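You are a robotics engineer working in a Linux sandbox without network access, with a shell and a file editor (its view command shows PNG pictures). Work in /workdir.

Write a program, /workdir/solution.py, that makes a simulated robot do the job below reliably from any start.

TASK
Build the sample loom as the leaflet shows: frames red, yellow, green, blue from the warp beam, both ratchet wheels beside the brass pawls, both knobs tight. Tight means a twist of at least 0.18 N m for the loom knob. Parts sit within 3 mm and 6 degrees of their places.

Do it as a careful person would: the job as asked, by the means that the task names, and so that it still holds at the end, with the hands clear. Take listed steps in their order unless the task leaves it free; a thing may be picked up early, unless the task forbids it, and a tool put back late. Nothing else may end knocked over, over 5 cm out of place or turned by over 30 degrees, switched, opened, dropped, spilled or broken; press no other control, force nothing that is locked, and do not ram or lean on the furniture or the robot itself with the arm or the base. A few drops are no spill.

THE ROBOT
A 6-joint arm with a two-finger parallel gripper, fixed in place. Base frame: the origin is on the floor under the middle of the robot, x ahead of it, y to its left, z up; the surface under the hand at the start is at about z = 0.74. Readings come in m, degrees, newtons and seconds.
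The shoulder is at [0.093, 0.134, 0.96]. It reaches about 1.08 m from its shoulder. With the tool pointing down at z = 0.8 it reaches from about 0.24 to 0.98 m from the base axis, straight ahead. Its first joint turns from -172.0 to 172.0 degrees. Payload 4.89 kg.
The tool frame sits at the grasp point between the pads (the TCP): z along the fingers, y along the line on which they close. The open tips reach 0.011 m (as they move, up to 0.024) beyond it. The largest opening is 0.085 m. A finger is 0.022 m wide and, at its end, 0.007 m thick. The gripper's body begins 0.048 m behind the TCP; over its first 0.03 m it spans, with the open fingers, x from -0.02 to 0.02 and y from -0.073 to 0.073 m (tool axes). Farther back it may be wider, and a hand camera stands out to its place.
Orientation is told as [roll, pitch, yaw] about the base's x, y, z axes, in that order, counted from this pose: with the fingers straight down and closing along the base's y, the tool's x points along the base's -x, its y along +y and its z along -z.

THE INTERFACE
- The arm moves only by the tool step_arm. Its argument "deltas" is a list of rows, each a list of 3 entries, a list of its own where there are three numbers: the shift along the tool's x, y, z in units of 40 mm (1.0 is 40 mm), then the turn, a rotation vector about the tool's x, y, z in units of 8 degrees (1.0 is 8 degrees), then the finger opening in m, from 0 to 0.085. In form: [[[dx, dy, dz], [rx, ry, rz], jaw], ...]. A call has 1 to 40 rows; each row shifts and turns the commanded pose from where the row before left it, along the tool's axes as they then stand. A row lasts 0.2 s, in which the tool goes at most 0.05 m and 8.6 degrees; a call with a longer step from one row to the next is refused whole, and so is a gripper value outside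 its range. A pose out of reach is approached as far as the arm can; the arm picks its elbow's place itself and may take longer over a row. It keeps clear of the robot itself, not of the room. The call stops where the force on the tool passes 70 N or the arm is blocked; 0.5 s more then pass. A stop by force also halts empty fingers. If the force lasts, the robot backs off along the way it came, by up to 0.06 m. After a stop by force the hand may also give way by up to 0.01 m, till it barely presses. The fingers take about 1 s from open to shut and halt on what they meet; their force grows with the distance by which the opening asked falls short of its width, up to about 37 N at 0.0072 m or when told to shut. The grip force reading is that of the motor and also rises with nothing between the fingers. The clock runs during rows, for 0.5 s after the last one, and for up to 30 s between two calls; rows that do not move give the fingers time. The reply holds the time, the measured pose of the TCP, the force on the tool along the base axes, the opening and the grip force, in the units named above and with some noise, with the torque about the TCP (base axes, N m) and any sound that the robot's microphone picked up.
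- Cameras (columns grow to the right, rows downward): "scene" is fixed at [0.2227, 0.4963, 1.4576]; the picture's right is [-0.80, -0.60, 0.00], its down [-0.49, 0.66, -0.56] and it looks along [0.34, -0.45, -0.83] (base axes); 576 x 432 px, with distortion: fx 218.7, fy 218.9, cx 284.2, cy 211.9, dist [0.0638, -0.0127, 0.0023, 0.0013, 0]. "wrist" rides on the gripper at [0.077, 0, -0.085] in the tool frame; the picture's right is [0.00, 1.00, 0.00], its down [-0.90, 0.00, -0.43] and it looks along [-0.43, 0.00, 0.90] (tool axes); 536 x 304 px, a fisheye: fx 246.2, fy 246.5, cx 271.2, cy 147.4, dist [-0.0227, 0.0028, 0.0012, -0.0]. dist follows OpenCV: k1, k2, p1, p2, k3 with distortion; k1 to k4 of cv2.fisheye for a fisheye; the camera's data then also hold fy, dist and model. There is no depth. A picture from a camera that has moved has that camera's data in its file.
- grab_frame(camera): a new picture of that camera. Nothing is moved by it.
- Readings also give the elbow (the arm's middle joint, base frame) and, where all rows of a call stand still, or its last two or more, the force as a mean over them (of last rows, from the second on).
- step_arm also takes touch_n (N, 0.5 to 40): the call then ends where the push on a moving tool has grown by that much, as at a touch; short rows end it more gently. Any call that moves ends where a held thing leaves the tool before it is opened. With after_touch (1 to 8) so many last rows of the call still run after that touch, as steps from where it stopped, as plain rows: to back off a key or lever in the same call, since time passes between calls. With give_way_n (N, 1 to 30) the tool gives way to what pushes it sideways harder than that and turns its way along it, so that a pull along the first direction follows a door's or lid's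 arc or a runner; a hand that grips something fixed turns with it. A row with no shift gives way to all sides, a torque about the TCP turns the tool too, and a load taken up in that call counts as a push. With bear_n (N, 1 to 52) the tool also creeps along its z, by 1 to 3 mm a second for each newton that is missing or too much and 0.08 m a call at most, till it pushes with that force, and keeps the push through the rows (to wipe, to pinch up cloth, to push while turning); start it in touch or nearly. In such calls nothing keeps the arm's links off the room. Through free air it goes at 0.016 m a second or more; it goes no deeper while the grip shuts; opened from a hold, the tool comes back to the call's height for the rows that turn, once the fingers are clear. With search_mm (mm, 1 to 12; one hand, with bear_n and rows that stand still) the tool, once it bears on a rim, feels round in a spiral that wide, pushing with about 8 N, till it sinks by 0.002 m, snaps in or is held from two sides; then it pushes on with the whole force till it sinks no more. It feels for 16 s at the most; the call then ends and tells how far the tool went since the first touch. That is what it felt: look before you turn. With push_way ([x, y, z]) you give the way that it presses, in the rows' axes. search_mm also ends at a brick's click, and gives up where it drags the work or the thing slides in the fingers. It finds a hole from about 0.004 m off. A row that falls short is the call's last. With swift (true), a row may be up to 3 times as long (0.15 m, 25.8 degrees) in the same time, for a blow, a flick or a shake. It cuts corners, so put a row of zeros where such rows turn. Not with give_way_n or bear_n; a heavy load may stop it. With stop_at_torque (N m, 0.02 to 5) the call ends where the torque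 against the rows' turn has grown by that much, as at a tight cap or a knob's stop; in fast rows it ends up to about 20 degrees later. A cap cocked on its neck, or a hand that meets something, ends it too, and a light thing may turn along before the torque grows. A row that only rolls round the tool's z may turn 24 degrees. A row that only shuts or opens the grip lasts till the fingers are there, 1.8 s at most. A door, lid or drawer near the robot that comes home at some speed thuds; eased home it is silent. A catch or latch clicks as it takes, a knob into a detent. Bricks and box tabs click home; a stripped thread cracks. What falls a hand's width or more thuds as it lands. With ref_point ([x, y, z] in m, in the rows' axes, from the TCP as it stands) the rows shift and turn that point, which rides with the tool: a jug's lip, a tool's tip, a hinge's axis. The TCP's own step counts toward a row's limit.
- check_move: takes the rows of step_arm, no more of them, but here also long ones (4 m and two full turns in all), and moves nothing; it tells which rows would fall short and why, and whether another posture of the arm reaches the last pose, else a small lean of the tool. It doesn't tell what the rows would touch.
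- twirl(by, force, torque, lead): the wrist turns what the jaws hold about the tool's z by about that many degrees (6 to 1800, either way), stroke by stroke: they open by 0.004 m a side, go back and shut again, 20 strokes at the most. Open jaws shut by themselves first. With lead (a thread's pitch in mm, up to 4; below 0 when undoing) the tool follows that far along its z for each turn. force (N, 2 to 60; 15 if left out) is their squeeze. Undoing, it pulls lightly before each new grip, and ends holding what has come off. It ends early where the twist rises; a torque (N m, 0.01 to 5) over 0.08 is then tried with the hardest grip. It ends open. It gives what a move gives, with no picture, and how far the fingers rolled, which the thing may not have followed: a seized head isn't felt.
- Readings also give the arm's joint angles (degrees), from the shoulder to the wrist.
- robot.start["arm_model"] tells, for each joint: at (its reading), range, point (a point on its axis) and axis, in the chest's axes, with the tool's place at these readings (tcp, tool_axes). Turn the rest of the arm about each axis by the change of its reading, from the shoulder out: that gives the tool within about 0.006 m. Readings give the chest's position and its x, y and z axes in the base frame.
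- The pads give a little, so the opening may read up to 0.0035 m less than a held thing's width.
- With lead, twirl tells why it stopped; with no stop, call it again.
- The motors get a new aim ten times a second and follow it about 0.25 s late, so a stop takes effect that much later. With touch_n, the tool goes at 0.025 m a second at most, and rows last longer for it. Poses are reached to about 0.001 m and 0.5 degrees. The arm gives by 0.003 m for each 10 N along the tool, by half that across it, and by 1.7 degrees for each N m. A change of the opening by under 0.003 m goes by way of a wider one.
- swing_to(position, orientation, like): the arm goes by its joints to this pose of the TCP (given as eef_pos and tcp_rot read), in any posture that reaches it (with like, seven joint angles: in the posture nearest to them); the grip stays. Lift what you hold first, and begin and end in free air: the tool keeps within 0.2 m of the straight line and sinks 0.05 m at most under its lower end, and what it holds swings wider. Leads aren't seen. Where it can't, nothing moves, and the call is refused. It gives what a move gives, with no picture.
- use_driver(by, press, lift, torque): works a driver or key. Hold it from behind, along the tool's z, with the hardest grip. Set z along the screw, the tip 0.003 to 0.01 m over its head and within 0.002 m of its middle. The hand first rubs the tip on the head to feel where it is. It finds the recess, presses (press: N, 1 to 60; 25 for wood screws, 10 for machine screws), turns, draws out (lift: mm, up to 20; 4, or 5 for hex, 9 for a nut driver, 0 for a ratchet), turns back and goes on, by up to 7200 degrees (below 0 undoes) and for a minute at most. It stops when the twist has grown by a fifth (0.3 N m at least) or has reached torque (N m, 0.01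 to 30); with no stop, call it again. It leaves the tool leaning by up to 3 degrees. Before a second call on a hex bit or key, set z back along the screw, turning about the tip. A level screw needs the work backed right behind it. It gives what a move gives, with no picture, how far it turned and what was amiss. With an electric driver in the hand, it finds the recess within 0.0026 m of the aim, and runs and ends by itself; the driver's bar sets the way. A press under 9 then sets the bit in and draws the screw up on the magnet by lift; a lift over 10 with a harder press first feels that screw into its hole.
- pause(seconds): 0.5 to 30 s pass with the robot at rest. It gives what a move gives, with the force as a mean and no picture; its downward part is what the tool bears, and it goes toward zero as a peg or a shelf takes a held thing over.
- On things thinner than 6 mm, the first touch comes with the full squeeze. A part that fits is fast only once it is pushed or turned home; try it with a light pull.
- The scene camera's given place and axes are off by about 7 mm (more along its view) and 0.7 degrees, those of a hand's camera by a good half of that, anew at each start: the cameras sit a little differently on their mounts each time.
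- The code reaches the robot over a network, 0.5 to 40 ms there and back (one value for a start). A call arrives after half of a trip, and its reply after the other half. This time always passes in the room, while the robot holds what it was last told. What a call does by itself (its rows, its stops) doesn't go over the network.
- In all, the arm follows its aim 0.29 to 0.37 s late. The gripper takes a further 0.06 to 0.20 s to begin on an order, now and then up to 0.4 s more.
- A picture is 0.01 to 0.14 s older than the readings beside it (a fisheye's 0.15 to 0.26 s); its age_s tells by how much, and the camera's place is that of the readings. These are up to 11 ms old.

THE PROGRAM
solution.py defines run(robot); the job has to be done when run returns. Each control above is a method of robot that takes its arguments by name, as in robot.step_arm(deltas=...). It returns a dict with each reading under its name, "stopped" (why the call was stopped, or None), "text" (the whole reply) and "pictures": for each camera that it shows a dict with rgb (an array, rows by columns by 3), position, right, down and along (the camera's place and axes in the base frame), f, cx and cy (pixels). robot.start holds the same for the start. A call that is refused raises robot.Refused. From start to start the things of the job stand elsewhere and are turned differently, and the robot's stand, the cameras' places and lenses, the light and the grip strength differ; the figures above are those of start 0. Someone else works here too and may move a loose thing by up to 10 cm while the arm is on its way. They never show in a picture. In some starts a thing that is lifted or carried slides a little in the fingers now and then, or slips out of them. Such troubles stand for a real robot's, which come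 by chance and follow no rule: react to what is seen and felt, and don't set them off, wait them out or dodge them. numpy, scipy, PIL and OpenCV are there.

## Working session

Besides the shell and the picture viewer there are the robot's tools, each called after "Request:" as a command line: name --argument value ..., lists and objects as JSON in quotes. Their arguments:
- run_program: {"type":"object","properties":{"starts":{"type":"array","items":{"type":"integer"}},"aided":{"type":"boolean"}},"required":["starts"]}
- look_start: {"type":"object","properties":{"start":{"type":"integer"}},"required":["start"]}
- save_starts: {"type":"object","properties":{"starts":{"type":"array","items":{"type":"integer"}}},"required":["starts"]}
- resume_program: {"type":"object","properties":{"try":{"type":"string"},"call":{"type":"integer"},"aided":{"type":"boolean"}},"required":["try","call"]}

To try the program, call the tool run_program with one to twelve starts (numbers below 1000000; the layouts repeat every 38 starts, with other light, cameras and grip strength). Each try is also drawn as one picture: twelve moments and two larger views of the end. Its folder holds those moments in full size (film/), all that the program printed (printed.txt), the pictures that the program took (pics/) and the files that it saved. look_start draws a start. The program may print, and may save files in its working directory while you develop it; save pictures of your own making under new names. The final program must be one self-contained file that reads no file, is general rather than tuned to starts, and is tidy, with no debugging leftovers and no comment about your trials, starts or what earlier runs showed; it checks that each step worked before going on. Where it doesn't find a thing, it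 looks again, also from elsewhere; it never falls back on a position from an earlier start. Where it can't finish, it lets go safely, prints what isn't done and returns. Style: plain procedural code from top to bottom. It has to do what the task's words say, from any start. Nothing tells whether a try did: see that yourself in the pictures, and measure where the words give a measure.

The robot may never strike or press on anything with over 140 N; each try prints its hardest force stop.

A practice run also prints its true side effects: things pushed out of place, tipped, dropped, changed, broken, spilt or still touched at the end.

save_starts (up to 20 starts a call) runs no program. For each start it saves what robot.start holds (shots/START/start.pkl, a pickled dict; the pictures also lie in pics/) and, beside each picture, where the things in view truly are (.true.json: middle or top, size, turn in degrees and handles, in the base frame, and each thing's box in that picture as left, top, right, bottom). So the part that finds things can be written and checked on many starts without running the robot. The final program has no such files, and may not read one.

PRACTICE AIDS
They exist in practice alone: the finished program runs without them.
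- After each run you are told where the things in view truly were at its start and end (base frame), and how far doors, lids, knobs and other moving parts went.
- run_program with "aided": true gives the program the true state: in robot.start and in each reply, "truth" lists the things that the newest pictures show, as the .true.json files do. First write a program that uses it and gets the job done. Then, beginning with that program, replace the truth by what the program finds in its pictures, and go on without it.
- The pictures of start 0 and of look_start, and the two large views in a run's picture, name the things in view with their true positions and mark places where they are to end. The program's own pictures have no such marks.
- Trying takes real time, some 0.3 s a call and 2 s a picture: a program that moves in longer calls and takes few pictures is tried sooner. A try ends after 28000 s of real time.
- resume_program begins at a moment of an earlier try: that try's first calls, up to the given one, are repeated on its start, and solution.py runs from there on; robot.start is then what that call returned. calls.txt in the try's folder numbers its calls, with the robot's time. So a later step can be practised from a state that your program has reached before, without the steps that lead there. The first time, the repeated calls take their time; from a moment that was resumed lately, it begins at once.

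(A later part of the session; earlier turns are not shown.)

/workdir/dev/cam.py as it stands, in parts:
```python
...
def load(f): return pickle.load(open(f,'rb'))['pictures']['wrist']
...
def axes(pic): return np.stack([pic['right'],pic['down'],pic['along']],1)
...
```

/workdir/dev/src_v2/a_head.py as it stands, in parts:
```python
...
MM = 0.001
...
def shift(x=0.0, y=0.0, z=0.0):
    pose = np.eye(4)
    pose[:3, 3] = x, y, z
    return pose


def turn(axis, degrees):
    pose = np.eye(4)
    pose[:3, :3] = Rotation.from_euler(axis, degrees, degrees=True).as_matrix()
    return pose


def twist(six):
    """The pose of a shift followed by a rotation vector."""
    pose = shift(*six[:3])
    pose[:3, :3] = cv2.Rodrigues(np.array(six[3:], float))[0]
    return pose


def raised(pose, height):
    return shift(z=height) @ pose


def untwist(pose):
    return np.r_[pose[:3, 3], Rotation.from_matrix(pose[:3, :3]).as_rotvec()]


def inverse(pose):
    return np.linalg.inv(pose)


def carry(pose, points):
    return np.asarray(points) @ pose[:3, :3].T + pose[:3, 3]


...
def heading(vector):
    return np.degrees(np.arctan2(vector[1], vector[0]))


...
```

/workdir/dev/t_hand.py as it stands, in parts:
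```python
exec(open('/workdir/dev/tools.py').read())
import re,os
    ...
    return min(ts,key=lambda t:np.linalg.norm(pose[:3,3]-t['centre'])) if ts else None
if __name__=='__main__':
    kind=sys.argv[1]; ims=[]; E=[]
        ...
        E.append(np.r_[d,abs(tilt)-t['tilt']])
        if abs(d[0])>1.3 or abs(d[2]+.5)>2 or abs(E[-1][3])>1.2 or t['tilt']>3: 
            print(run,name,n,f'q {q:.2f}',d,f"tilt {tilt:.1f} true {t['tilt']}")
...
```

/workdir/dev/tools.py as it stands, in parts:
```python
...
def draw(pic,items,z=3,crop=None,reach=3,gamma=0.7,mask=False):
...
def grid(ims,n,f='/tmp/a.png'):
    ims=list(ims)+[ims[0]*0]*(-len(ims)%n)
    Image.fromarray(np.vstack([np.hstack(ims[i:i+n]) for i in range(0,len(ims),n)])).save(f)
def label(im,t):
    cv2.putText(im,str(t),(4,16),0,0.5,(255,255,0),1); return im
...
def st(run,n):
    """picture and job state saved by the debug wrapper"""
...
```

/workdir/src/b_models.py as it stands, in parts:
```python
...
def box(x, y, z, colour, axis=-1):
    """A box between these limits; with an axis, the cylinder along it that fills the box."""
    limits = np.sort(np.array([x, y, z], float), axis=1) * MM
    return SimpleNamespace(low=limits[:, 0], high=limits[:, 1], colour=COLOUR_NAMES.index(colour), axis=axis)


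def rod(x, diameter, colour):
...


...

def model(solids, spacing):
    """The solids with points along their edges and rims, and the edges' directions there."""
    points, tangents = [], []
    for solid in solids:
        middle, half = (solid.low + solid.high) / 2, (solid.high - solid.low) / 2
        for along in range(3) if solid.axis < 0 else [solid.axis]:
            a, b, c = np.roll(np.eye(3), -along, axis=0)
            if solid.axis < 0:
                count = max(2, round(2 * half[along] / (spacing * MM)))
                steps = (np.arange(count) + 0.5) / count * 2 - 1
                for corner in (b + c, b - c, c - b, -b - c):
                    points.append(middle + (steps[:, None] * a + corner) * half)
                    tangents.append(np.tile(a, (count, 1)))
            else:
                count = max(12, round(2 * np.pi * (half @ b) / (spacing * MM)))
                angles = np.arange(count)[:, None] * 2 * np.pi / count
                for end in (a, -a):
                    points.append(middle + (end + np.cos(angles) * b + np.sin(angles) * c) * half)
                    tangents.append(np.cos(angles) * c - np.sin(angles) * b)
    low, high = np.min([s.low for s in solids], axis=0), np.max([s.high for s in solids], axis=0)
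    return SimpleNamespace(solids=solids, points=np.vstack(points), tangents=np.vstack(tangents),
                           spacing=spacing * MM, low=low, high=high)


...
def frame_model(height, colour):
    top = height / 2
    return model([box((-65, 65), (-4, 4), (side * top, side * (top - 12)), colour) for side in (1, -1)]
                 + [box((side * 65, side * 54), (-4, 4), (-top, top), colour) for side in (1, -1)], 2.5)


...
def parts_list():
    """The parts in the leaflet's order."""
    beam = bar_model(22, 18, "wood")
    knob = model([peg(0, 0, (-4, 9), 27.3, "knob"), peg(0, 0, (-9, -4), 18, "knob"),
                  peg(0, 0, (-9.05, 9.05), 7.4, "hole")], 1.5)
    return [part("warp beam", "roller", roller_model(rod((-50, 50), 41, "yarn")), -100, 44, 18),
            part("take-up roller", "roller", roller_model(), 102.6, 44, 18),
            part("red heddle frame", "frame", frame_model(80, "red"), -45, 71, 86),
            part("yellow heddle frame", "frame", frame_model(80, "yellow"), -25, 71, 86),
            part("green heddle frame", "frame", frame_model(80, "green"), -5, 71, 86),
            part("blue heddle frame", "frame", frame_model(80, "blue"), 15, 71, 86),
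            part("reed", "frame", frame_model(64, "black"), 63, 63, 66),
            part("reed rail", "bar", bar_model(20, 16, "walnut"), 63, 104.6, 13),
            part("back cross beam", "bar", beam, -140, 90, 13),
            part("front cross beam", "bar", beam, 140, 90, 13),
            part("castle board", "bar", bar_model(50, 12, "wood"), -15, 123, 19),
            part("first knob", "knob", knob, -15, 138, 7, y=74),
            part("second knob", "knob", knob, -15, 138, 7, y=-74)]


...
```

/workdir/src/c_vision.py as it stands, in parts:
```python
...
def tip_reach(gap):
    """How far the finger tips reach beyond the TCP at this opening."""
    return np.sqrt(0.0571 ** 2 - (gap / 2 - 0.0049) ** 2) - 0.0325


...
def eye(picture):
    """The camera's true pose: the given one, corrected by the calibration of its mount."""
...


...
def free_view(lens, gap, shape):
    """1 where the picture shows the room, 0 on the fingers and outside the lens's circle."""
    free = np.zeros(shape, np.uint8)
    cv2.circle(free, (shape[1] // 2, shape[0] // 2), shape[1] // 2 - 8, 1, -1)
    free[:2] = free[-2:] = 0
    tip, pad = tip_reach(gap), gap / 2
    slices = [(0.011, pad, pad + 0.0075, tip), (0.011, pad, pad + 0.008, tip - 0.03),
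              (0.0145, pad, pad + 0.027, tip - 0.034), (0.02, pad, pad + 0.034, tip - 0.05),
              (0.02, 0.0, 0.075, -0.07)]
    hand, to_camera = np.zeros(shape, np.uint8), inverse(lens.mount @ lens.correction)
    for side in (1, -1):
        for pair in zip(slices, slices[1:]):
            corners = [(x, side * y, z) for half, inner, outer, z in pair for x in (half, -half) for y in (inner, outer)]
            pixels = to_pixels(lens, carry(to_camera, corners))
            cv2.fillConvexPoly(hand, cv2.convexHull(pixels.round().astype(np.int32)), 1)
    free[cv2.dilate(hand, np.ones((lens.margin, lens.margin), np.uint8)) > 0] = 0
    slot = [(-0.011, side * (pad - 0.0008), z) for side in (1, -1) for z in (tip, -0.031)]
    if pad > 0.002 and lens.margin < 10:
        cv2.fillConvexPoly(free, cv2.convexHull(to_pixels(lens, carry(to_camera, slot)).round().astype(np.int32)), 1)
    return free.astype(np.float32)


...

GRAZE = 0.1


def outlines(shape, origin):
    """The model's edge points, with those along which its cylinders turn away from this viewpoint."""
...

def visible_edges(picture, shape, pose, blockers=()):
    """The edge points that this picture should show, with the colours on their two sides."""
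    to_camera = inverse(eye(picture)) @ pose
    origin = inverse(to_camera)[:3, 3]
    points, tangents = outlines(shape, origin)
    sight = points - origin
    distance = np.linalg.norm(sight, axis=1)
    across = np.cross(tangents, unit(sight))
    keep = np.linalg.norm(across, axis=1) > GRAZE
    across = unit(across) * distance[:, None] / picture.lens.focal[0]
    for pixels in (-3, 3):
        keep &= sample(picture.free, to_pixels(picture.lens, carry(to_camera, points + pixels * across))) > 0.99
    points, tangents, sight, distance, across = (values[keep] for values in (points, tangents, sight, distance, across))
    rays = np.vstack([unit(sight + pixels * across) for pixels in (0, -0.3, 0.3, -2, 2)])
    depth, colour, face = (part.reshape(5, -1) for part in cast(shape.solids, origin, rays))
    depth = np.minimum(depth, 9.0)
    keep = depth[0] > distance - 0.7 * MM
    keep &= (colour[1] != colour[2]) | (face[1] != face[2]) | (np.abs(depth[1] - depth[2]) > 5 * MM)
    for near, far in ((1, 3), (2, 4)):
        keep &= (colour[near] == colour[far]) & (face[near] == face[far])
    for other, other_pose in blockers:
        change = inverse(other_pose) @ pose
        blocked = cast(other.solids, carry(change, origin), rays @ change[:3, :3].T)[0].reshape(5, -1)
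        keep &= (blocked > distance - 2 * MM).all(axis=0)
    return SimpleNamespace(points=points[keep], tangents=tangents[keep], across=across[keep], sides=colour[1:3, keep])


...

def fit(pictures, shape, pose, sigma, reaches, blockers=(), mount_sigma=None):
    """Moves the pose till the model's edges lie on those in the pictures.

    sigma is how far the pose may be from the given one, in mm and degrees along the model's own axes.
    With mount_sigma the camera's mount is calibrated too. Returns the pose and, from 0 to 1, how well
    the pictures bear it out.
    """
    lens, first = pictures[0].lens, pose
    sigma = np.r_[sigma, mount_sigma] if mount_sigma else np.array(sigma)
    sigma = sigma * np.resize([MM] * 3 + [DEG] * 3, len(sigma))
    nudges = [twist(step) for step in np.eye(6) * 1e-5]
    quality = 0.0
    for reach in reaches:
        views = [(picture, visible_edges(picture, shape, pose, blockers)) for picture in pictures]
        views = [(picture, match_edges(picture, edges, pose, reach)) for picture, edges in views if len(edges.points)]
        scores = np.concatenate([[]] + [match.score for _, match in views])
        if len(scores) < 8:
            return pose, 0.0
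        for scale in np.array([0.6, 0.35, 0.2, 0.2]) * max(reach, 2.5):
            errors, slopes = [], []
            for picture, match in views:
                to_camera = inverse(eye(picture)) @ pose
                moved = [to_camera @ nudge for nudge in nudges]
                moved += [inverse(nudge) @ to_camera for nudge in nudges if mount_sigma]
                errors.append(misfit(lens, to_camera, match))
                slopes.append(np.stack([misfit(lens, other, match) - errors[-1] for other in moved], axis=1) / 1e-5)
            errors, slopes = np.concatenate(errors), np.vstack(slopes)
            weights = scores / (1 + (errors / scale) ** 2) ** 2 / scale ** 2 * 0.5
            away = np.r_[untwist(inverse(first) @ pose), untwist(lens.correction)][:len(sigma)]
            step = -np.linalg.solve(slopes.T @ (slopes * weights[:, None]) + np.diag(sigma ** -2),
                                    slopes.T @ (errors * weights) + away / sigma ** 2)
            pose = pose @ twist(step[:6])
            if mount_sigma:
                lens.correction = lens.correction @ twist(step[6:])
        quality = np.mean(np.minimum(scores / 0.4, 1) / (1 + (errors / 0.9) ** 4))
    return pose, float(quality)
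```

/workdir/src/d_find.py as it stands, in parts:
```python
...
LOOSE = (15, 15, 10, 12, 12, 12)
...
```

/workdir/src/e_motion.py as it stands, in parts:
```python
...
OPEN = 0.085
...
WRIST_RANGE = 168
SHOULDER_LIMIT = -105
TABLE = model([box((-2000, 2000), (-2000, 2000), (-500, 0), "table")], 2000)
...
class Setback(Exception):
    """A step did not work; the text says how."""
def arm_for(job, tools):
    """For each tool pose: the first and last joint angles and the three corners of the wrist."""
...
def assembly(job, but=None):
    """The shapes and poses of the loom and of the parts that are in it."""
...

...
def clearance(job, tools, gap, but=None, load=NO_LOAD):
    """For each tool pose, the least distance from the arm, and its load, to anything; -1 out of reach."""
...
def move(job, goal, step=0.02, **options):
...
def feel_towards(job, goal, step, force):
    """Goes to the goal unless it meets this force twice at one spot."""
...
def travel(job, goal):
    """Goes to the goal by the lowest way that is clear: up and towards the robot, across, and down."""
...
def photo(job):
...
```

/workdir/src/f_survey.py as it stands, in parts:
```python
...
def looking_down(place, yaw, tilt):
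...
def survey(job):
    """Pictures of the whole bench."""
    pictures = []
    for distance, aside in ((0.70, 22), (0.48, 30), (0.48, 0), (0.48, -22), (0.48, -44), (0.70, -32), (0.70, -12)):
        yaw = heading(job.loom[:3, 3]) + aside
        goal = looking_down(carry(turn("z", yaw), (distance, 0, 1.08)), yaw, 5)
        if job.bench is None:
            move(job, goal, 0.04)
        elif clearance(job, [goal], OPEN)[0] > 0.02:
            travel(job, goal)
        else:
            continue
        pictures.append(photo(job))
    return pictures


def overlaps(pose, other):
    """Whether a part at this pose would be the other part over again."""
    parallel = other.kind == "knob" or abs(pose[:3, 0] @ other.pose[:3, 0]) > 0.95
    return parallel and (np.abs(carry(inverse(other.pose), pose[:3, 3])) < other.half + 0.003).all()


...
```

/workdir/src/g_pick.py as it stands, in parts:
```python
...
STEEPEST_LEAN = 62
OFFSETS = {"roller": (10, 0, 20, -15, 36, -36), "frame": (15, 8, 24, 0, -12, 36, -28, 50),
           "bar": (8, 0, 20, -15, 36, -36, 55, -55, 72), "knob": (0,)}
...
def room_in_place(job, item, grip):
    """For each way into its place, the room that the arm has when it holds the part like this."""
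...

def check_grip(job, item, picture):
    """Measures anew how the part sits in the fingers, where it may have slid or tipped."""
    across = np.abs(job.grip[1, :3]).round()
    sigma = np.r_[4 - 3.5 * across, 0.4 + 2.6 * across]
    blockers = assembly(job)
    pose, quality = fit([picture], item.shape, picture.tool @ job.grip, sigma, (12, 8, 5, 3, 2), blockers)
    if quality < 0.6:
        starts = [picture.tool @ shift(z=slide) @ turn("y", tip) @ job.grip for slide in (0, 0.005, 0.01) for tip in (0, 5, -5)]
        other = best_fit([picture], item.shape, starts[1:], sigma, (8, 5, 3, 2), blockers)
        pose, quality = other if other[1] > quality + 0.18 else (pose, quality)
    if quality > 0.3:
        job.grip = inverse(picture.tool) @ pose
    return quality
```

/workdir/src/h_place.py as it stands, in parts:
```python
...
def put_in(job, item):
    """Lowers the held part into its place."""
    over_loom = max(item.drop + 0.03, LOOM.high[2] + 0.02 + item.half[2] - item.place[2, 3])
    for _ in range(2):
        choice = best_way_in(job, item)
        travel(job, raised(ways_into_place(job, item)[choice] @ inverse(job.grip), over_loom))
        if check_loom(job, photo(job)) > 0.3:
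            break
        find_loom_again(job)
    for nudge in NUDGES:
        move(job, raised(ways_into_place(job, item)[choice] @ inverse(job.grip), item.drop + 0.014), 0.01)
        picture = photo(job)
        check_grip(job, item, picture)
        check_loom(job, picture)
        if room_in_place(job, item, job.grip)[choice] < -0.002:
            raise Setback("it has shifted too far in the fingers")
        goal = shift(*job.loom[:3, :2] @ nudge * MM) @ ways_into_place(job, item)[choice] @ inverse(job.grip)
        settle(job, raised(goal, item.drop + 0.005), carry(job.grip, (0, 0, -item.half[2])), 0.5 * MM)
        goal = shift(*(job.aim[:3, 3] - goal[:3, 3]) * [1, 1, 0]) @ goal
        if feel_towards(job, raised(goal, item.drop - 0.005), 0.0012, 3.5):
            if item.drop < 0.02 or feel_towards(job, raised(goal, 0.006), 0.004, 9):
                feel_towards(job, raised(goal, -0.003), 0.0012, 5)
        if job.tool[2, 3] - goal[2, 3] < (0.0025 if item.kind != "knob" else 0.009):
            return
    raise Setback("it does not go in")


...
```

```bash
cd /workdir && cat > /tmp/v.py <<'E'
exec(open('/workdir/dev/tools.py').read())
out,sh,aim=pickle.load(open('runs/016_start5/cm.pkl','rb'))
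job=SimpleNamespace(shoulder=sh); print(sh)
rows=[]
for g,n,r in out:
    f,l,c=arm_for(job,g[None]); d=c[0,2]-sh
    t=r['text']; 
    if f[0]<-98: rows.append((f[0],np.linalg.norm(d),np.degrees(np.arctan2(d[2],np.hypot(*d[:2]))),'ok' if 'every row' in t else t[:130].replace('\n',' '),n))
for r in sorted(rows,key=lambda r:-r[0])[:48]: print('%.1f %.2f %.0f'%r[:3],r[4],r[3][:75])
E
python3 /tmp/v.py
```

```text
[ 0.06 -0.    0.96]
-98.0 0.61 14 9 ok
-98.5 0.44 3 13 ok
-98.8 0.61 -7 18 ok
-99.4 0.54 9 12 ok
-99.5 0.29 -1 19 ok
-99.5 0.55 9 10 ok
-99.6 0.24 34 9 ok
-99.7 0.82 12 11 ok
-99.9 0.80 8 18 ok
-100.1 0.44 9 17 ok
-100.1 0.42 6 14 ok
-100.3 0.53 7 10 ok
-101.1 0.77 13 12 ok
-101.2 0.44 5 23 ok
-101.2 0.58 10 10 ok
-101.6 0.55 8 10 ok
-101.7 0.75 7 12 ok
-102.1 0.60 20 13 ok
-102.3 0.52 19 20 ok
-102.6 0.24 45 18 ok
-102.9 0.74 -1 14 ok
-103.1 0.51 2 14 ok
-104.0 0.76 3 14 ok
-104.3 0.72 7 26 ok
-104.3 0.59 9 9 ok
-104.5 0.53 21 9 ok
-104.7 0.76 4 12 ok
-104.8 0.60 -3 21 ok
-105.1 0.77 3 19 ok
-105.2 0.51 -1 9 ok
-105.4 0.36 34 15 ok
-105.6 0.36 10 17 ok
-105.6 0.75 -0 15 ok
-105.9 0.76 8 15 ok
-106.0 0.61 6 14 ok
-106.0 0.39 33 28 ok
-106.3 0.30 11 20 ok
-106.5 0.67 19 19 ok
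-106.6 0.55 21 14 ok
-106.7 0.73 12 35 ok
-106.7 0.58 15 29 ok
-107.0 0.80 9 12 ok
-107.2 0.51 6 11 ok
-107.5 0.46 11 12 ok
-107.6 0.79 9 19 ok
-107.9 0.31 12 8 ok
-108.2 0.38 16 18 ok
-108.3 0.51 10 13 ok
```

```bash
cd /workdir && sed -i 's/if f\[0\]<-98/if -124<f[0]<-108.3/; s/\[:48\]//; s/print(.%.1f %.2f %.0f.%r\[:3\],r\[4\],r\[3\]\[:75\])/print("%.1f %.2f %.0f"%r[:3],r[3][:2],end=" | ")/' /tmp/v.py && python3 /tmp/v.py
```

```text
[ 0.06 -0.    0.96]
-108.3 0.51 10 ok | -108.4 0.52 6 ok | -108.7 0.30 31 wo | -109.2 0.33 19 ok | -109.5 0.63 11 ok | -109.8 0.79 17 ok | -110.3 0.83 6 wo | -110.4 0.60 14 ok | -110.5 0.68 10 ok | -110.7 0.47 1 ok | -110.7 0.64 4 ok | -111.0 0.57 -4 ok | -112.2 0.51 14 wo | -112.3 0.33 9 wo | -112.6 0.73 7 ok | -112.8 0.31 45 wo | -113.0 0.27 -20 wo | -113.1 0.46 4 wo | -113.5 0.42 22 ok | -113.7 0.34 12 wo | -115.5 0.73 6 ok | -115.7 0.35 42 wo | -116.0 0.79 7 ok | -116.1 0.33 20 wo | -116.4 0.44 9 wo | -116.8 0.66 20 wo | -117.1 0.23 3 wo | -118.2 0.47 5 wo | -118.2 0.31 32 wo | -118.4 0.28 6 wo | -118.4 0.42 -3 wo | -118.8 0.41 21 wo | -118.9 0.51 21 wo | -119.4 0.21 35 wo | -120.1 0.39 18 wo | -120.8 0.64 16 wo | -121.1 0.51 10 wo | -122.6 0.63 13 wo | -123.7 0.35 35 wo | -123.8 0.74 9 wo | 
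```

```bash
cd /workdir && python3 - <<'E'
def sub(f, a, b, n=1):
    s=open(f).read(); assert s.count(a)>=1, (f,a); open(f,'w').write(s.replace(a,b) if n==0 else s.replace(a,b,n))
def cut(f,a,b,new):
    s=open(f).read(); i=s.index(a); j=s.index(b,i) if b else len(s); open(f,'w').write(s[:i]+new+s[j:])
f='src/c_vision.py'
sub(f,"for z in (tip, -0.031)]","for z in (tip, -0.0345)]")
sub(f,"GRAZE = 0.1\n\n\n","")
sub(f,"> GRAZE","> 0.05")
sub(f,'''def visible_edges(picture, shape, pose, blockers=()):
    """The edge points that this picture should show, with the colours on their two sides."""''','''def visible_edges(picture, shape, pose, blockers=(), creases=True):
    """The edge points that this picture should show, with the colours on their two sides."""''')
sub(f,"(colour[1] != colour[2]) | (face[1] != face[2]) | (np.abs(depth[1] - depth[2]) > 5 * MM)","(colour[1] != colour[2]) | ((face[1] != face[2]) | (np.abs(depth[1] - depth[2]) > 5 * MM)) & creases")
sub(f,"def fit(pictures, shape, pose, sigma, reaches, blockers=(), mount_sigma=None):","def fit(pictures, shape, pose, sigma, reaches, blockers=(), mount_sigma=None, pivot=np.eye(4), creases=True):")
sub(f,'''    sigma is how far the pose may be from the given one, in mm and degrees along the model's own axes.
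    With mount_sigma''','''    sigma is how far the pose may be from the given one, in mm and degrees along the axes of the pivot, a frame
    in the model. With mount_sigma''')
sub(f,"nudges = [twist(step) for step in np.eye(6) * 1e-5]","nudges = [pivot @ twist(step) @ inverse(pivot) for step in np.eye(6) * 1e-5]")
sub(f,"visible_edges(picture, shape, pose, blockers)) for","visible_edges(picture, shape, pose, blockers, creases)) for")
sub(f,"untwist(inverse(first) @ pose)","untwist(inverse(first @ pivot) @ pose @ pivot)")
sub(f,"pose = pose @ twist(step[:6])","pose = pose @ pivot @ twist(step[:6]) @ inverse(pivot)")
f='src/b_models.py'
sub(f,"def model(solids, spacing):","def model(solids, spacing, fewest=2):")
sub(f,"count = max(2, round(2 * half[along]","count = max(fewest, round(2 * half[along]")
sub(f,"(-top, top), colour) for side in (1, -1)], 2.5)","(-top, top), colour) for side in (1, -1)], 3, 12)")
for a,b in (("-100, 44,","-100, 44.8,"),("102.6, 44,","102.6, 44.8,"),(", 71, 86",", 71.8, 85"),("63, 63, 66","63, 63.8, 65"),("104.6","105.4"),(", 90, 13",", 90.8, 12"),("105.4, 13","105.4, 12"),("123, 19","123.8, 18"),("138, 7","138.8, 6")): sub(f,a,b,0)
f='src/g_pick.py'
sub(f,'"frame": (15, 8, 24, 0, -12, 36, -28, 50)','"frame": (0, 8, -8, 16, -18, 28, -28, 40, 50)')
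cut(f,'def check_grip(',None,'''def check_grip(job, item, picture):
    """Measures anew how the part sits in the fingers, where it may have slid or tipped."""
    pads = shift(z=tip_reach(job.gap) - 0.008)
    fits = []
    for slide, tip in [(0, 0)] + [(slide, tip) for slide in (0, 0.005, 0.01) for tip in (-24, -16, -8, 0, 8, 16, 24)]:
        grip = pads @ shift(z=slide) @ turn("y", tip) @ inverse(pads) @ job.grip
        pose, quality = fit([picture], item.shape, picture.tool @ grip, (1, 0.5, 4, 0.4, 4, 0.4), (12, 8, 5, 3, 2),
                            assembly(job), pivot=inverse(grip) @ pads, creases=CREASES)
        fits.append((quality + 0.1 * (not fits), quality, pose))
        if fits[0][1] > 0.88:
            break
    _, quality, pose = max(fits, key=lambda result: result[0])
    if quality > 0.3:
        job.grip = inverse(picture.tool) @ pose
    return quality


CREASES = False
''')
f='src/e_motion.py'
sub(f,"SHOULDER_LIMIT = -105","SHOULDER_LIMIT = -108")
E
time OMP_NUM_THREADS=1 python3 dev/t_hand.py frame '017*'
```

```text
017_start0 blue heddle frame 154 q 0.88 [-1.49 -0.39 -3.46] tilt 2.6 true 1
017_start0 blue heddle frame 240 q 0.92 [-0.12 -0.6  -2.56] tilt 1.0 true 0
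017_start0 blue heddle frame 245 q 0.80 [-0.06 -0.1  -3.24] tilt -0.1 true 1
017_start0 reed 279 q 0.74 [-1.11  0.12 -3.57] tilt 1.8 true 1
017_start14 yellow heddle frame 120 q 0.95 [-0.32 -0.35  2.47] tilt -0.2 true 0
017_start14 yellow heddle frame 125 q 0.95 [ 0.19 -1.    2.79] tilt 0.1 true 1
017_start14 yellow heddle frame 203 q 0.99 [ 0.47 -0.55  1.94] tilt -0.3 true 1
017_start14 yellow heddle frame 208 q 0.86 [-0.28 -0.46  2.74] tilt 0.8 true 1
017_start14 green heddle frame 273 q 0.93 [-1.77 -0.75 -2.94] tilt 12.2 true 13
017_start14 green heddle frame 279 q 0.92 [-0.78 -0.72 -2.5 ] tilt 14.6 true 14
017_start14 green heddle frame 286 q 0.95 [-1.93 -0.76 -2.48] tilt 14.0 true 14
017_start14 green heddle frame 294 q 0.93 [-1.66 -0.58 -2.08] tilt 14.9 true 14
017_start14 green heddle frame 303 q 0.92 [-3.    0.13 -3.63] tilt 23.5 true 25
017_start14 green heddle frame 363 q 0.74 [ 1.09  0.48 -3.12] tilt -0.7 true 0
017_start14 reed 408 q 0.75 [-1.26  0.28 -2.62] tilt -0.3 true 1
017_start14 reed 413 q 0.82 [-2.98 -0.19  2.91] tilt -0.2 true 4
017_start17 yellow heddle frame 105 q 0.95 [ 0.49 -0.33 -2.64] tilt 1.2 true 0
017_start17 yellow heddle frame 198 q 0.63 [-1.21 -0.99  0.72] tilt -3.8 true 90
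017_start17 yellow heddle frame 201 q 0.63 [-0.25  0.23 -0.2 ] tilt -89.9 true 90
017_start17 yellow heddle frame 215 q 0.97 [ 1.71 -0.05 -1.78] tilt -89.2 true 90
017_start17 yellow heddle frame 218 q 0.90 [ 2.09  0.33 -3.41] tilt -1.4 true 1
017_start17 reed 411 q 0.94 [ 0.55  0.23 -2.97] tilt 1.6 true 1
017_start19 green heddle frame 129 q 0.97 [ 0.81 -0.04 -2.55] tilt -0.2 true 0
017_start41 green heddle frame 127 q 0.78 [-1.08  0.17 -3.24] tilt -0.4 true 0
017_start41 blue heddle frame 152 q 0.71 [-0.13 -0.12 -3.93] tilt -0.4 true 0
017_start41 reed 198 q 0.84 [-2.21  0.38 -4.93] tilt 1.6 true 0
017_start41 reed 203 q 0.90 [-0.65 -0.03 -2.88] tilt -1.6 true 2
017_start5 red heddle frame 86 q 0.85 [-0.48  0.11 -2.62] tilt 0.5 true 1
017_start5 blue heddle frame 173 q 0.98 [0.55 0.51 1.68] tilt -1.2 true 1
017_start5 reed 229 q 0.78 [ 0.59  0.98 -1.33] tilt 1.3 true 0
017_start9 red heddle frame 95 q 0.89 [ 0.19 -0.08 -2.58] tilt -0.3 true 1
017_start9 red heddle frame 100 q 0.89 [-0.75  0.1  -3.11] tilt -0.4 true 1
82 [-0.16  0.04 -1.17 -1.16] [0.94 0.49 1.74 9.48]
real	2m3.317s
user	2m2.633s
sys	0m0.690s
```

```bash
cd /workdir && sed -i "s/^if __name__=='__main__':/if __name__=='__main__':\n    CREASES=len(sys.argv)>3/; s/abs(d\[0\])>1.3 or abs(d\[2\]+.5)>2 or abs(E\[-1\]\[3\])>1.2 or t\['tilt'\]>3/abs(d[0])>2.2 or abs(d[2]+.5)>3 or abs(E[-1][3])>2/" dev/t_hand.py && export OMP_NUM_THREADS=1; for k in bar knob roller; do (python3 dev/t_hand.py $k '017*' > /tmp/$k.0 &  python3 dev/t_hand.py $k '017*' c > /tmp/$k.1; wait); echo $k; tail -8 /tmp/$k.0; echo creases; tail -8 /tmp/$k.1; done
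```

```text
bar
017_start0 back cross beam 327 q 0.96 [ 0.76 -1.12 -1.07] tilt -0.2 true 3
017_start0 castle board 378 q 0.95 [-0.32  0.09 -0.6 ] tilt -0.8 true 13
017_start14 front cross beam 500 q 0.90 [-0.73 -0.83 -0.84] tilt -0.0 true 3
017_start17 castle board 507 q 0.85 [ 0.02 -0.51 -0.11] tilt 0.4 true 3
017_start5 front cross beam 301 q 0.91 [-0.56 -0.86 -1.53] tilt -0.3 true 3
49 [-0.02 -0.17 -1.04 -0.44] [0.44 0.59 0.4  1.94]
creases
017_start0 back cross beam 327 q 0.96 [ 0.76 -1.12 -1.07] tilt -0.2 true 3
017_start0 castle board 378 q 0.95 [-0.32  0.09 -0.6 ] tilt -0.8 true 13
017_start14 front cross beam 500 q 0.90 [-0.73 -0.83 -0.84] tilt -0.0 true 3
017_start17 castle board 507 q 0.85 [ 0.02 -0.51 -0.11] tilt 0.4 true 3
017_start5 front cross beam 301 q 0.91 [-0.56 -0.86 -1.53] tilt -0.3 true 3
49 [-0.02 -0.17 -1.04 -0.44] [0.44 0.59 0.4  1.94]
knob
017_start0 first knob 402 q 0.86 [-0.14 -0.42 -1.51] tilt -3.1 true 1
017_start17 first knob 526 q 0.50 [ 3.82 -0.09  2.83] tilt 0.9 true 0
017_start17 first knob 531 q 0.65 [4.05 0.35 3.16] tilt 12.3 true 1
017_start5 second knob 384 q 0.87 [ 0.25 -0.75 -2.73] tilt 11.7 true 1
30 [-0.04  0.04 -0.9   1.22] [1.31 0.41 1.22 2.7 ]
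creases
017_start17 first knob 526 q 0.43 [ 3.87 -0.12  2.85] tilt 1.3 true 0
017_start17 first knob 531 q 0.52 [3.4  0.18 2.98] tilt 3.4 true 1
017_start5 second knob 384 q 0.87 [ 0.25 -0.75 -2.73] tilt 11.7 true 1
30 [-0.06  0.03 -0.84  0.66] [1.24 0.42 1.16 2.01]
roller
017_start19 take-up roller 55 q 0.62 [ 3.6   0.61 -8.18] tilt -0.9 true 130
017_start19 take-up roller 60 q 0.59 [ 3.59  0.13 -5.64] tilt 1.0 true 168
017_start41 take-up roller 60 q 0.47 [ 2.62 -0.44 -2.68] tilt 0.4 true 0
017_start5 warp beam 38 q 0.59 [2.62 0.04 0.05] tilt -1.0 true 1
017_start5 take-up roller 63 q 0.48 [ 2.91 -0.2  -2.78] tilt -0.6 true 3
017_start9 take-up roller 72 q 0.58 [ 1.58 -0.24 -5.9 ] tilt -0.5 true 97
017_start9 take-up roller 77 q 0.49 [ 1.7  -0.13 -6.85] tilt 0.8 true 96
28 [  1.84  -0.01  -2.01 -37.01] [ 0.88  0.52  2.87 59.78]
creases
017_start19 take-up roller 55 q 0.62 [ 3.48  0.65 -7.23] tilt -1.8 true 130
017_start19 take-up roller 60 q 0.60 [ 3.4   0.09 -4.83] tilt 0.4 true 168
017_start41 take-up roller 60 q 0.47 [ 2.52 -0.39 -1.76] tilt -0.4 true 0
017_start5 warp beam 38 q 0.53 [ 2.94 -0.06 -0.02] tilt 0.1 true 1
017_start5 take-up roller 63 q 0.49 [ 2.91 -0.17 -3.13] tilt -0.6 true 3
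017_start9 take-up roller 72 q 0.57 [ 1.11 -0.16 -5.42] tilt 0.1 true 97
017_start9 take-up roller 77 q 0.56 [ 0.96 -0.09 -6.27] tilt 1.6 true 96
28 [  1.96  -0.02  -1.46 -37.32] [ 0.74  0.48  2.16 59.87]
```

```bash
cd /workdir && python3 - <<'E'
def sub(f, a, b, n=1):
    s=open(f).read(); assert s.count(a)>=1, (f,a); open(f,'w').write(s.replace(a,b) if n==0 else s.replace(a,b,n))
def cut(f,a,b,new):
    s=open(f).read(); i=s.index(a); j=s.index(b,i) if b else len(s); open(f,'w').write(s[:i]+new+s[j:])
f='src/g_pick.py'
cut(f,'def check_grip(',None,'''def check_grip(job, item, picture):
    """Measures anew how the part sits in the fingers, where it may have slid or tipped.

    A frame shows only edge-on, so there a fair fit is no proof, and only its outline is trusted.
    """
    frame, pads = item.kind == "frame", shift(z=tip_reach(job.gap) - 0.008)
    tips = (0, -8, 8, -16, 16, -24, 24) if frame else (0,) if item.kind == "knob" else (0, -6, 6, -12, 12)
    fits = []
    for grip in [pads @ shift(z=slide) @ turn("y", tip) @ inverse(pads) @ job.grip for slide in (0, 0.005, 0.01) for tip in tips]:
        fits.append(fit([picture], item.shape, picture.tool @ grip, (1.2, 0.5, 4, 0.4, 3, 0.4), (12, 8, 5, 3, 2),
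                        assembly(job), pivot=inverse(grip) @ pads, creases=not frame))
        if fits[0][1] > (0.9 if frame else 0.6):
            break
    best = max(fits, key=lambda result: result[1])
    pose, quality = best if best[1] > fits[0][1] + (0.1 if frame else 0.18) else fits[0]
    if quality > 0.3:
        job.grip = inverse(picture.tool) @ pose
    return quality


''')
f='src/f_survey.py'
cut(f,'''        yaw = heading(job.loom[:3, 3]) + aside''','def overlaps','''        yaw = max(heading(job.loom[:3, 3]) + aside, -79)
        goal = looking_down(carry(turn("z", yaw), (distance, 0, 1.08)), yaw, 5)
        if clearance(job, [goal], OPEN)[0] > 0.02:
            travel(job, goal)
            pictures.append(photo(job))
    return pictures


''')
f='src/h_place.py'
sub(f,'''        if room_in_place(job, item, job.grip)[choice] < -0.002:
            raise Setback("it has shifted too far in the fingers")
''','''        if room_in_place(job, item, job.grip)[choice] < -0.002:
            break
''')
sub(f,'''raised(goal, 0.006), 0.004, 9):
                feel_towards(job, raised(goal, -0.003), 0.0012, 5)
        if job.tool[2, 3] - goal[2, 3] < (0.0025 if item.kind != "knob" else 0.009):
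            return
    raise''','''raised(goal, 0.008), 0.004, 9):
                feel_towards(job, raised(goal, -0.008), 0.0012, 5)
        if job.tool[2, 3] - goal[2, 3] < (0.008 if item.kind == "knob" else 0.006):
            return
    move(job, raised(job.aim, item.drop + 0.03), 0.01)
    raise''')
E
cat > /tmp/v.py <<'E'
exec(open('/workdir/dev/tools.py').read())
ims=[]
for run,n in (('017_start9',72),('017_start9',77),('017_start19',55),('017_start19',60),('017_start5',63),('017_start5',38)):
    pic,job=st(run,n); it=job.held or job.by['take-up roller']
    q=check_grip(job,it,pic)
    ims.append(label(draw(pic,[(it.shape,pic.tool@job.grip)],z=3)[:,3*171:3*371],f'{run} {q:.2f} gap {job.gap*1000:.1f}'))
grid(ims,3)
E
OMP_NUM_THREADS=1 python3 /tmp/v.py
```

```text
(no output)
```

View /tmp/a.png

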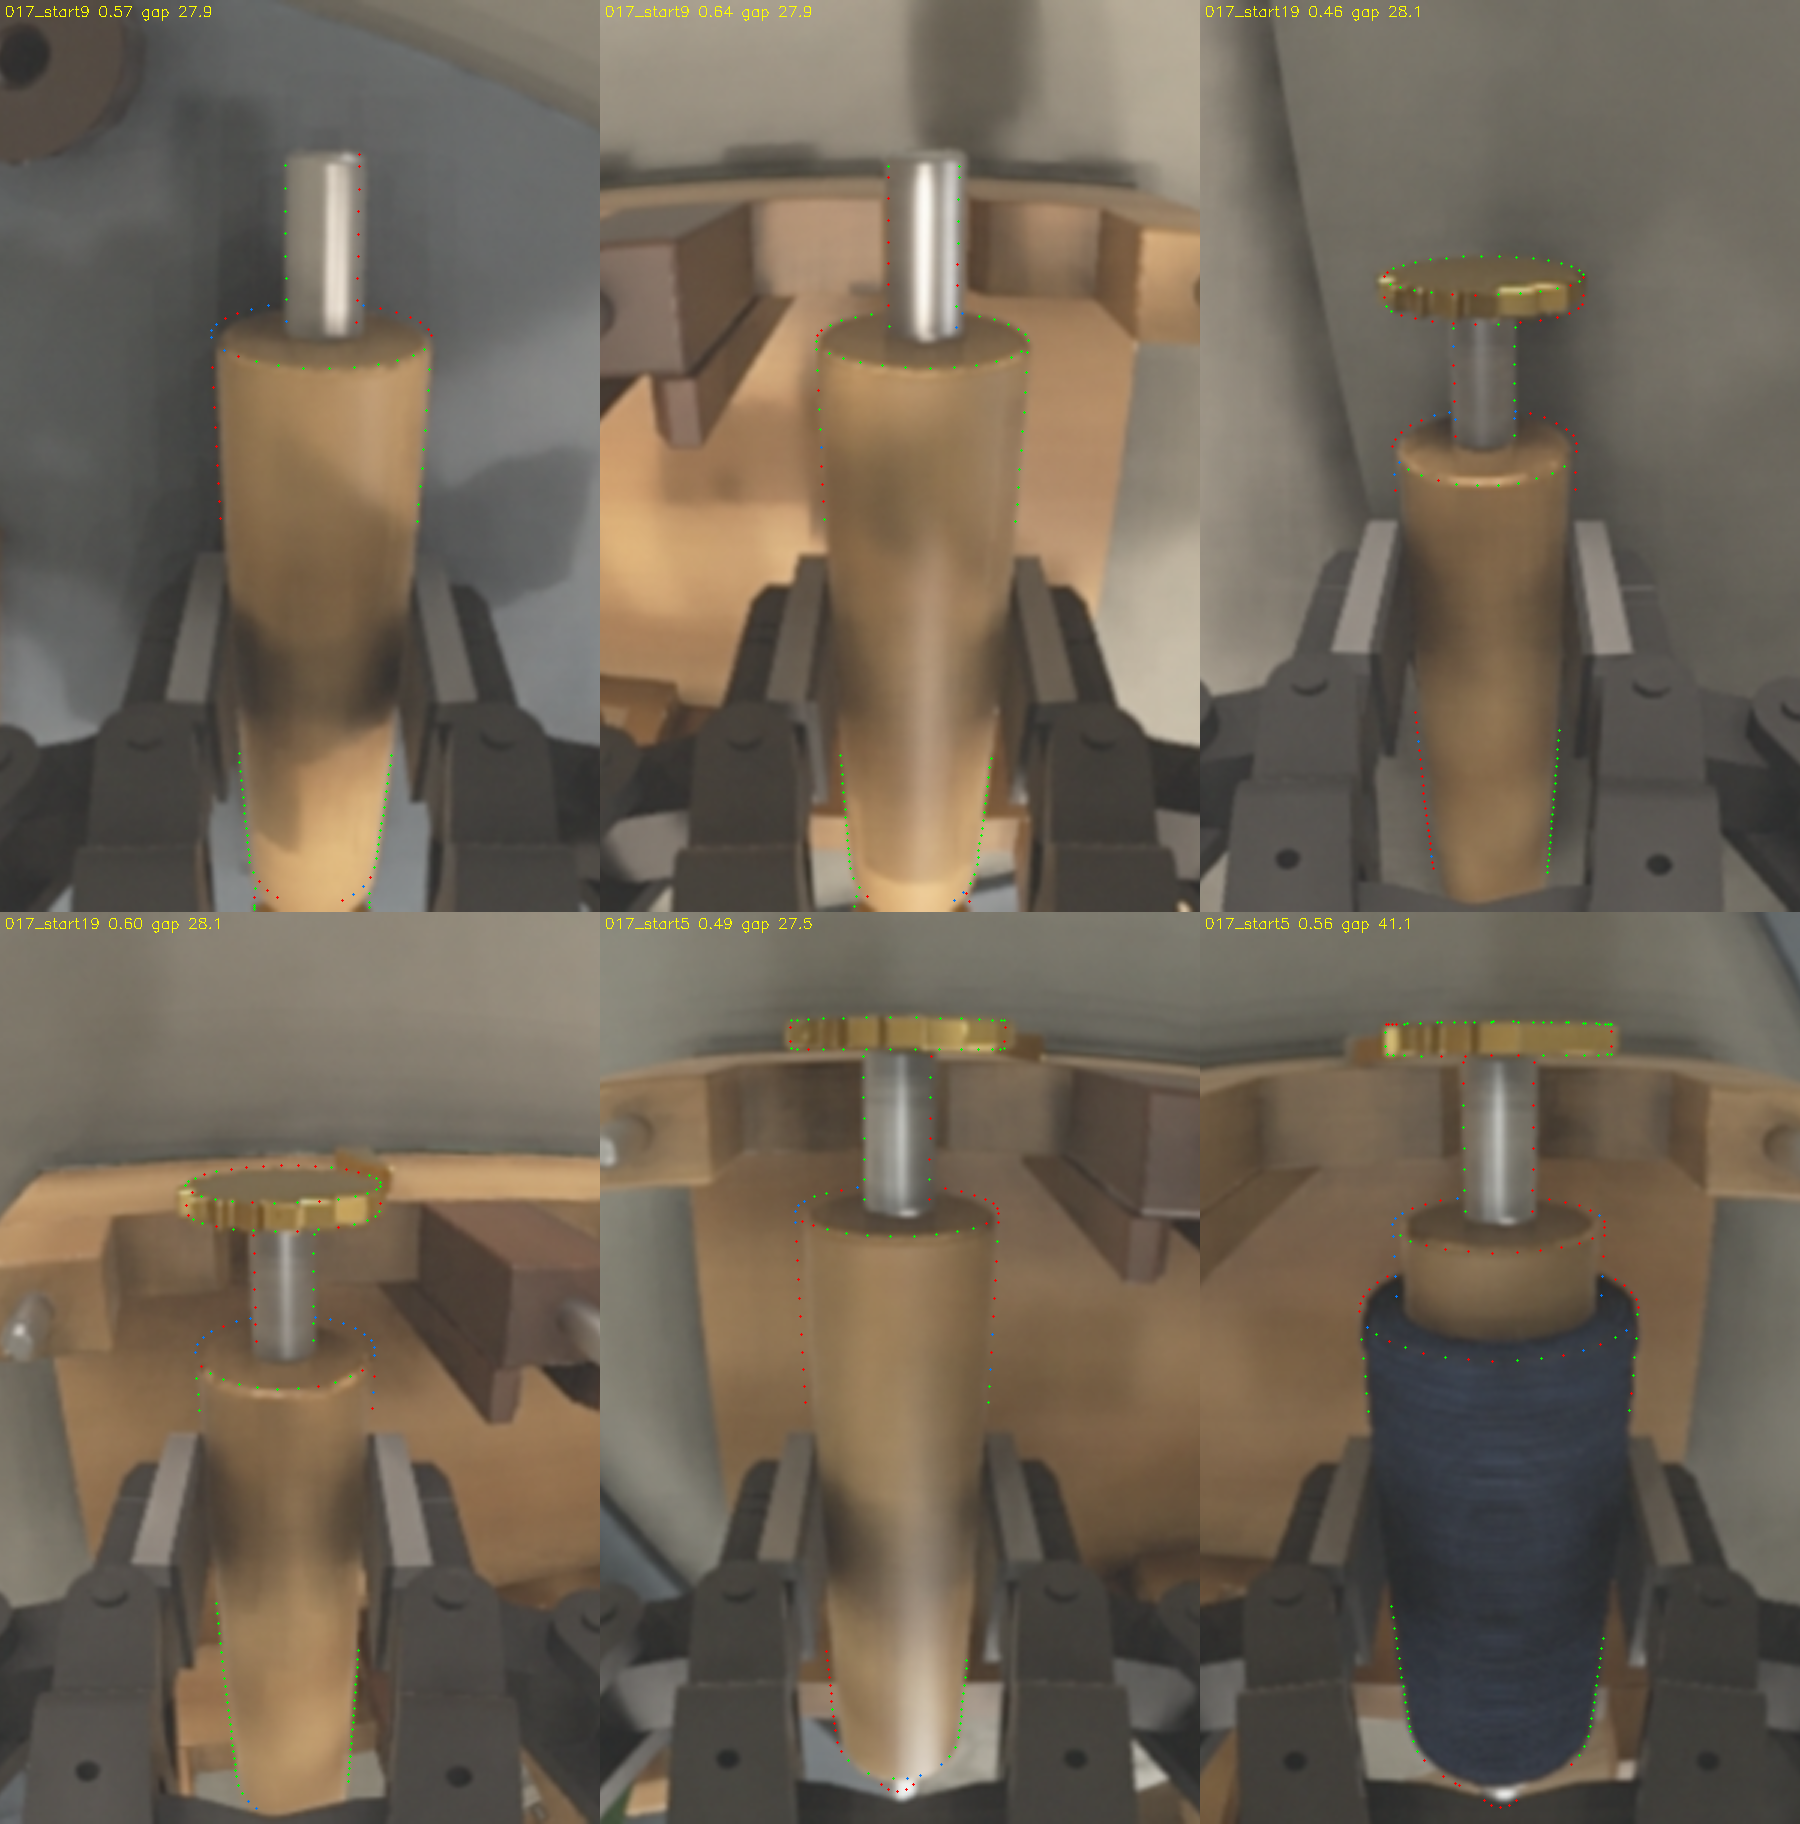

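```bash
cd /workdir && sed -i 's/(tip, -0.0345)/(tip, -0.033)/' src/c_vision.py && cat > dev/t_dims.py <<'E'
exec(open('/workdir/dev/tools.py').read())
import re,os
def sets(name):
    out=[]
    for r in sorted(glob.glob('/workdir/runs/017*')):
        t=open(r+'/log.txt').read()
        if f'> pick_up {name}\n' not in t: continue
        seg=t.split(f'> pick_up {name}\n')[-1].split('> put_in')[0]
        ns=[int(n) for n in re.findall(r'#(\d+) photo',seg)][-4:-1]
        S=[st(os.path.basename(r),n) for n in ns]; job=S[-1][1]
        out.append(([s[0] for s in S],job.by[name].pose,S[-1][0].truth))
    return out
def score(S,shape,name,show=False):
    qs=[]
    for pics,pose,tr in S:
        P,q=fit(pics,shape,pose,LOOSE,(5,3,2)); qs.append(q)
        if show:
            t=[t for t in tr if t['name']==name][0]; print(f'  {q:.2f}',(P[:3,3]-t['centre'])*1000@P[:3,:3])
    return np.mean(qs)
def search(f,p,steps):
    best=f(p); print(best,p)
    for it in range(3):
        for i,s in enumerate(steps):
            for d in (s,-s):
                moved=False
                while True:
                    q=list(p); q[i]+=d/(1+(it==2)); v=f(q)
                    if v>best+0.002: best,p,moved=v,q,True
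                    else: break
                if moved: break
        print(best,p,flush=True)
    return p
if sys.argv[1]=='roller':
    A,B=sets('take-up roller'),sets('warp beam')
    mk=lambda p,*w: model([*w,rod((-p[0],p[0]),p[1],'wood'),rod((-p[2],p[3]),p[4],'steel'),rod((-p[5],-p[2]),p[6],'brass')],3)
    yarn=lambda p: rod((-p[7],p[7]),p[8],'yarn')
    p=search(lambda p:(score(A,mk(p),'')+score(B,mk(p,yarn(p)),''))/2,[62,28,86,86,10,90,31,50,41],[1,.5,1,1,.5,1,1,1,.5])
    score(A,mk(p),'take-up roller',1); score(B,mk(p,yarn(p)),'warp beam',1)
else:
    def mk(p,c): return model([box((-p[0],p[0]),(-p[4],p[4]),(s*p[1],s*(p[1]-p[2])),c) for s in (1,-1)]+[box((s*p[0],s*(p[0]-p[3])),(-p[4],p[4]),(-p[1],p[1]),c) for s in (1,-1)],3,12)
    for name,c,h in (('reed','black',32),('green heddle frame','green',40)):
        A=sets(name); p=search(lambda p:score(A,mk(p,c),''),[65,h,12,11,4],[1,1,1.5,1.5,.25]); score(A,mk(p,c),name,1)
    ims=[draw(p,[(mk([65,32,12,11,4],'black'),pose)],z=3,crop=(600,500)) for pics,pose,_ in sets('reed')[:3] for p in pics]; grid(ims,3)
E
export OMP_NUM_THREADS=1; python3 dev/t_dims.py roller > /tmp/r.txt & python3 dev/t_dims.py reed; wait; cat /tmp/r.txt
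```

```text
0.6772740597997277 [65, 32, 12, 11, 4]
0.7156462335277366 [64.0, 30.0, 12, 9.5, 4]
0.7156462335277366 [64.0, 30.0, 12, 9.5, 4]
0.7156462335277366 [64.0, 30.0, 12, 9.5, 4]
  0.78 [-1.51  0.34  1.26]
  0.73 [ 0.46 -0.61  0.47]
  0.67 [-0.83  0.1   0.84]
  0.71 [-0.3   0.4   1.96]
  0.73 [-0.46  1.08  0.14]
  0.68 [0.36 0.01 1.54]
0.7828350566161664 [65, 40, 12, 11, 4]
0.8565879918924082 [64.0, 40, 10.5, 9.5, 4]
0.8603537847882141 [64.0, 39.0, 10.5, 9.5, 4]
0.862917062452791 [64.0, 39.0, 10.5, 9.5, 3.875]
  0.92 [-1.5   0.21 -0.32]
  0.91 [-0.42  0.17 -0.11]
  0.76 [-0.07 -0.28 -0.47]
  0.88 [-0.47  0.08 -0.04]
  0.77 [-0.01  0.12 -0.83]
  0.88 [-1.03  0.73  0.21]
  0.92 [-0.02  0.96 -0.63]
0.7238621878272097 [62, 28, 86, 86, 10, 90, 31, 50, 41]
0.754968846786024 [62, 28, 86, 86, 10, 90, 30.0, 49.0, 41.5]
0.754968846786024 [62, 28, 86, 86, 10, 90, 30.0, 49.0, 41.5]
0.7588406174508537 [62, 28, 86.5, 86, 10, 90, 30.0, 49.0, 41.5]
  0.86 [ 1.12  0.28 -0.23]
  0.77 [2.32 0.07 0.13]
  0.77 [ 2.11  0.05 -0.06]
  0.79 [2.1  0.98 0.34]
  0.83 [ 1.46  0.17 -0.11]
  0.80 [ 1.69 -0.18 -0.  ]
  0.78 [ 1.78  0.49 -0.96]
  0.73 [ 1.66 -0.68 -0.71]
  0.68 [ 1.83  0.43 -0.74]
  0.67 [ 2.12  0.11 -1.38]
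  0.81 [ 2.14 -0.6  -0.5 ]
  0.69 [ 1.45  0.25 -0.31]
  0.77 [ 1.88  0.62 -1.12]
  0.67 [ 2.74  0.36 -0.49]
```

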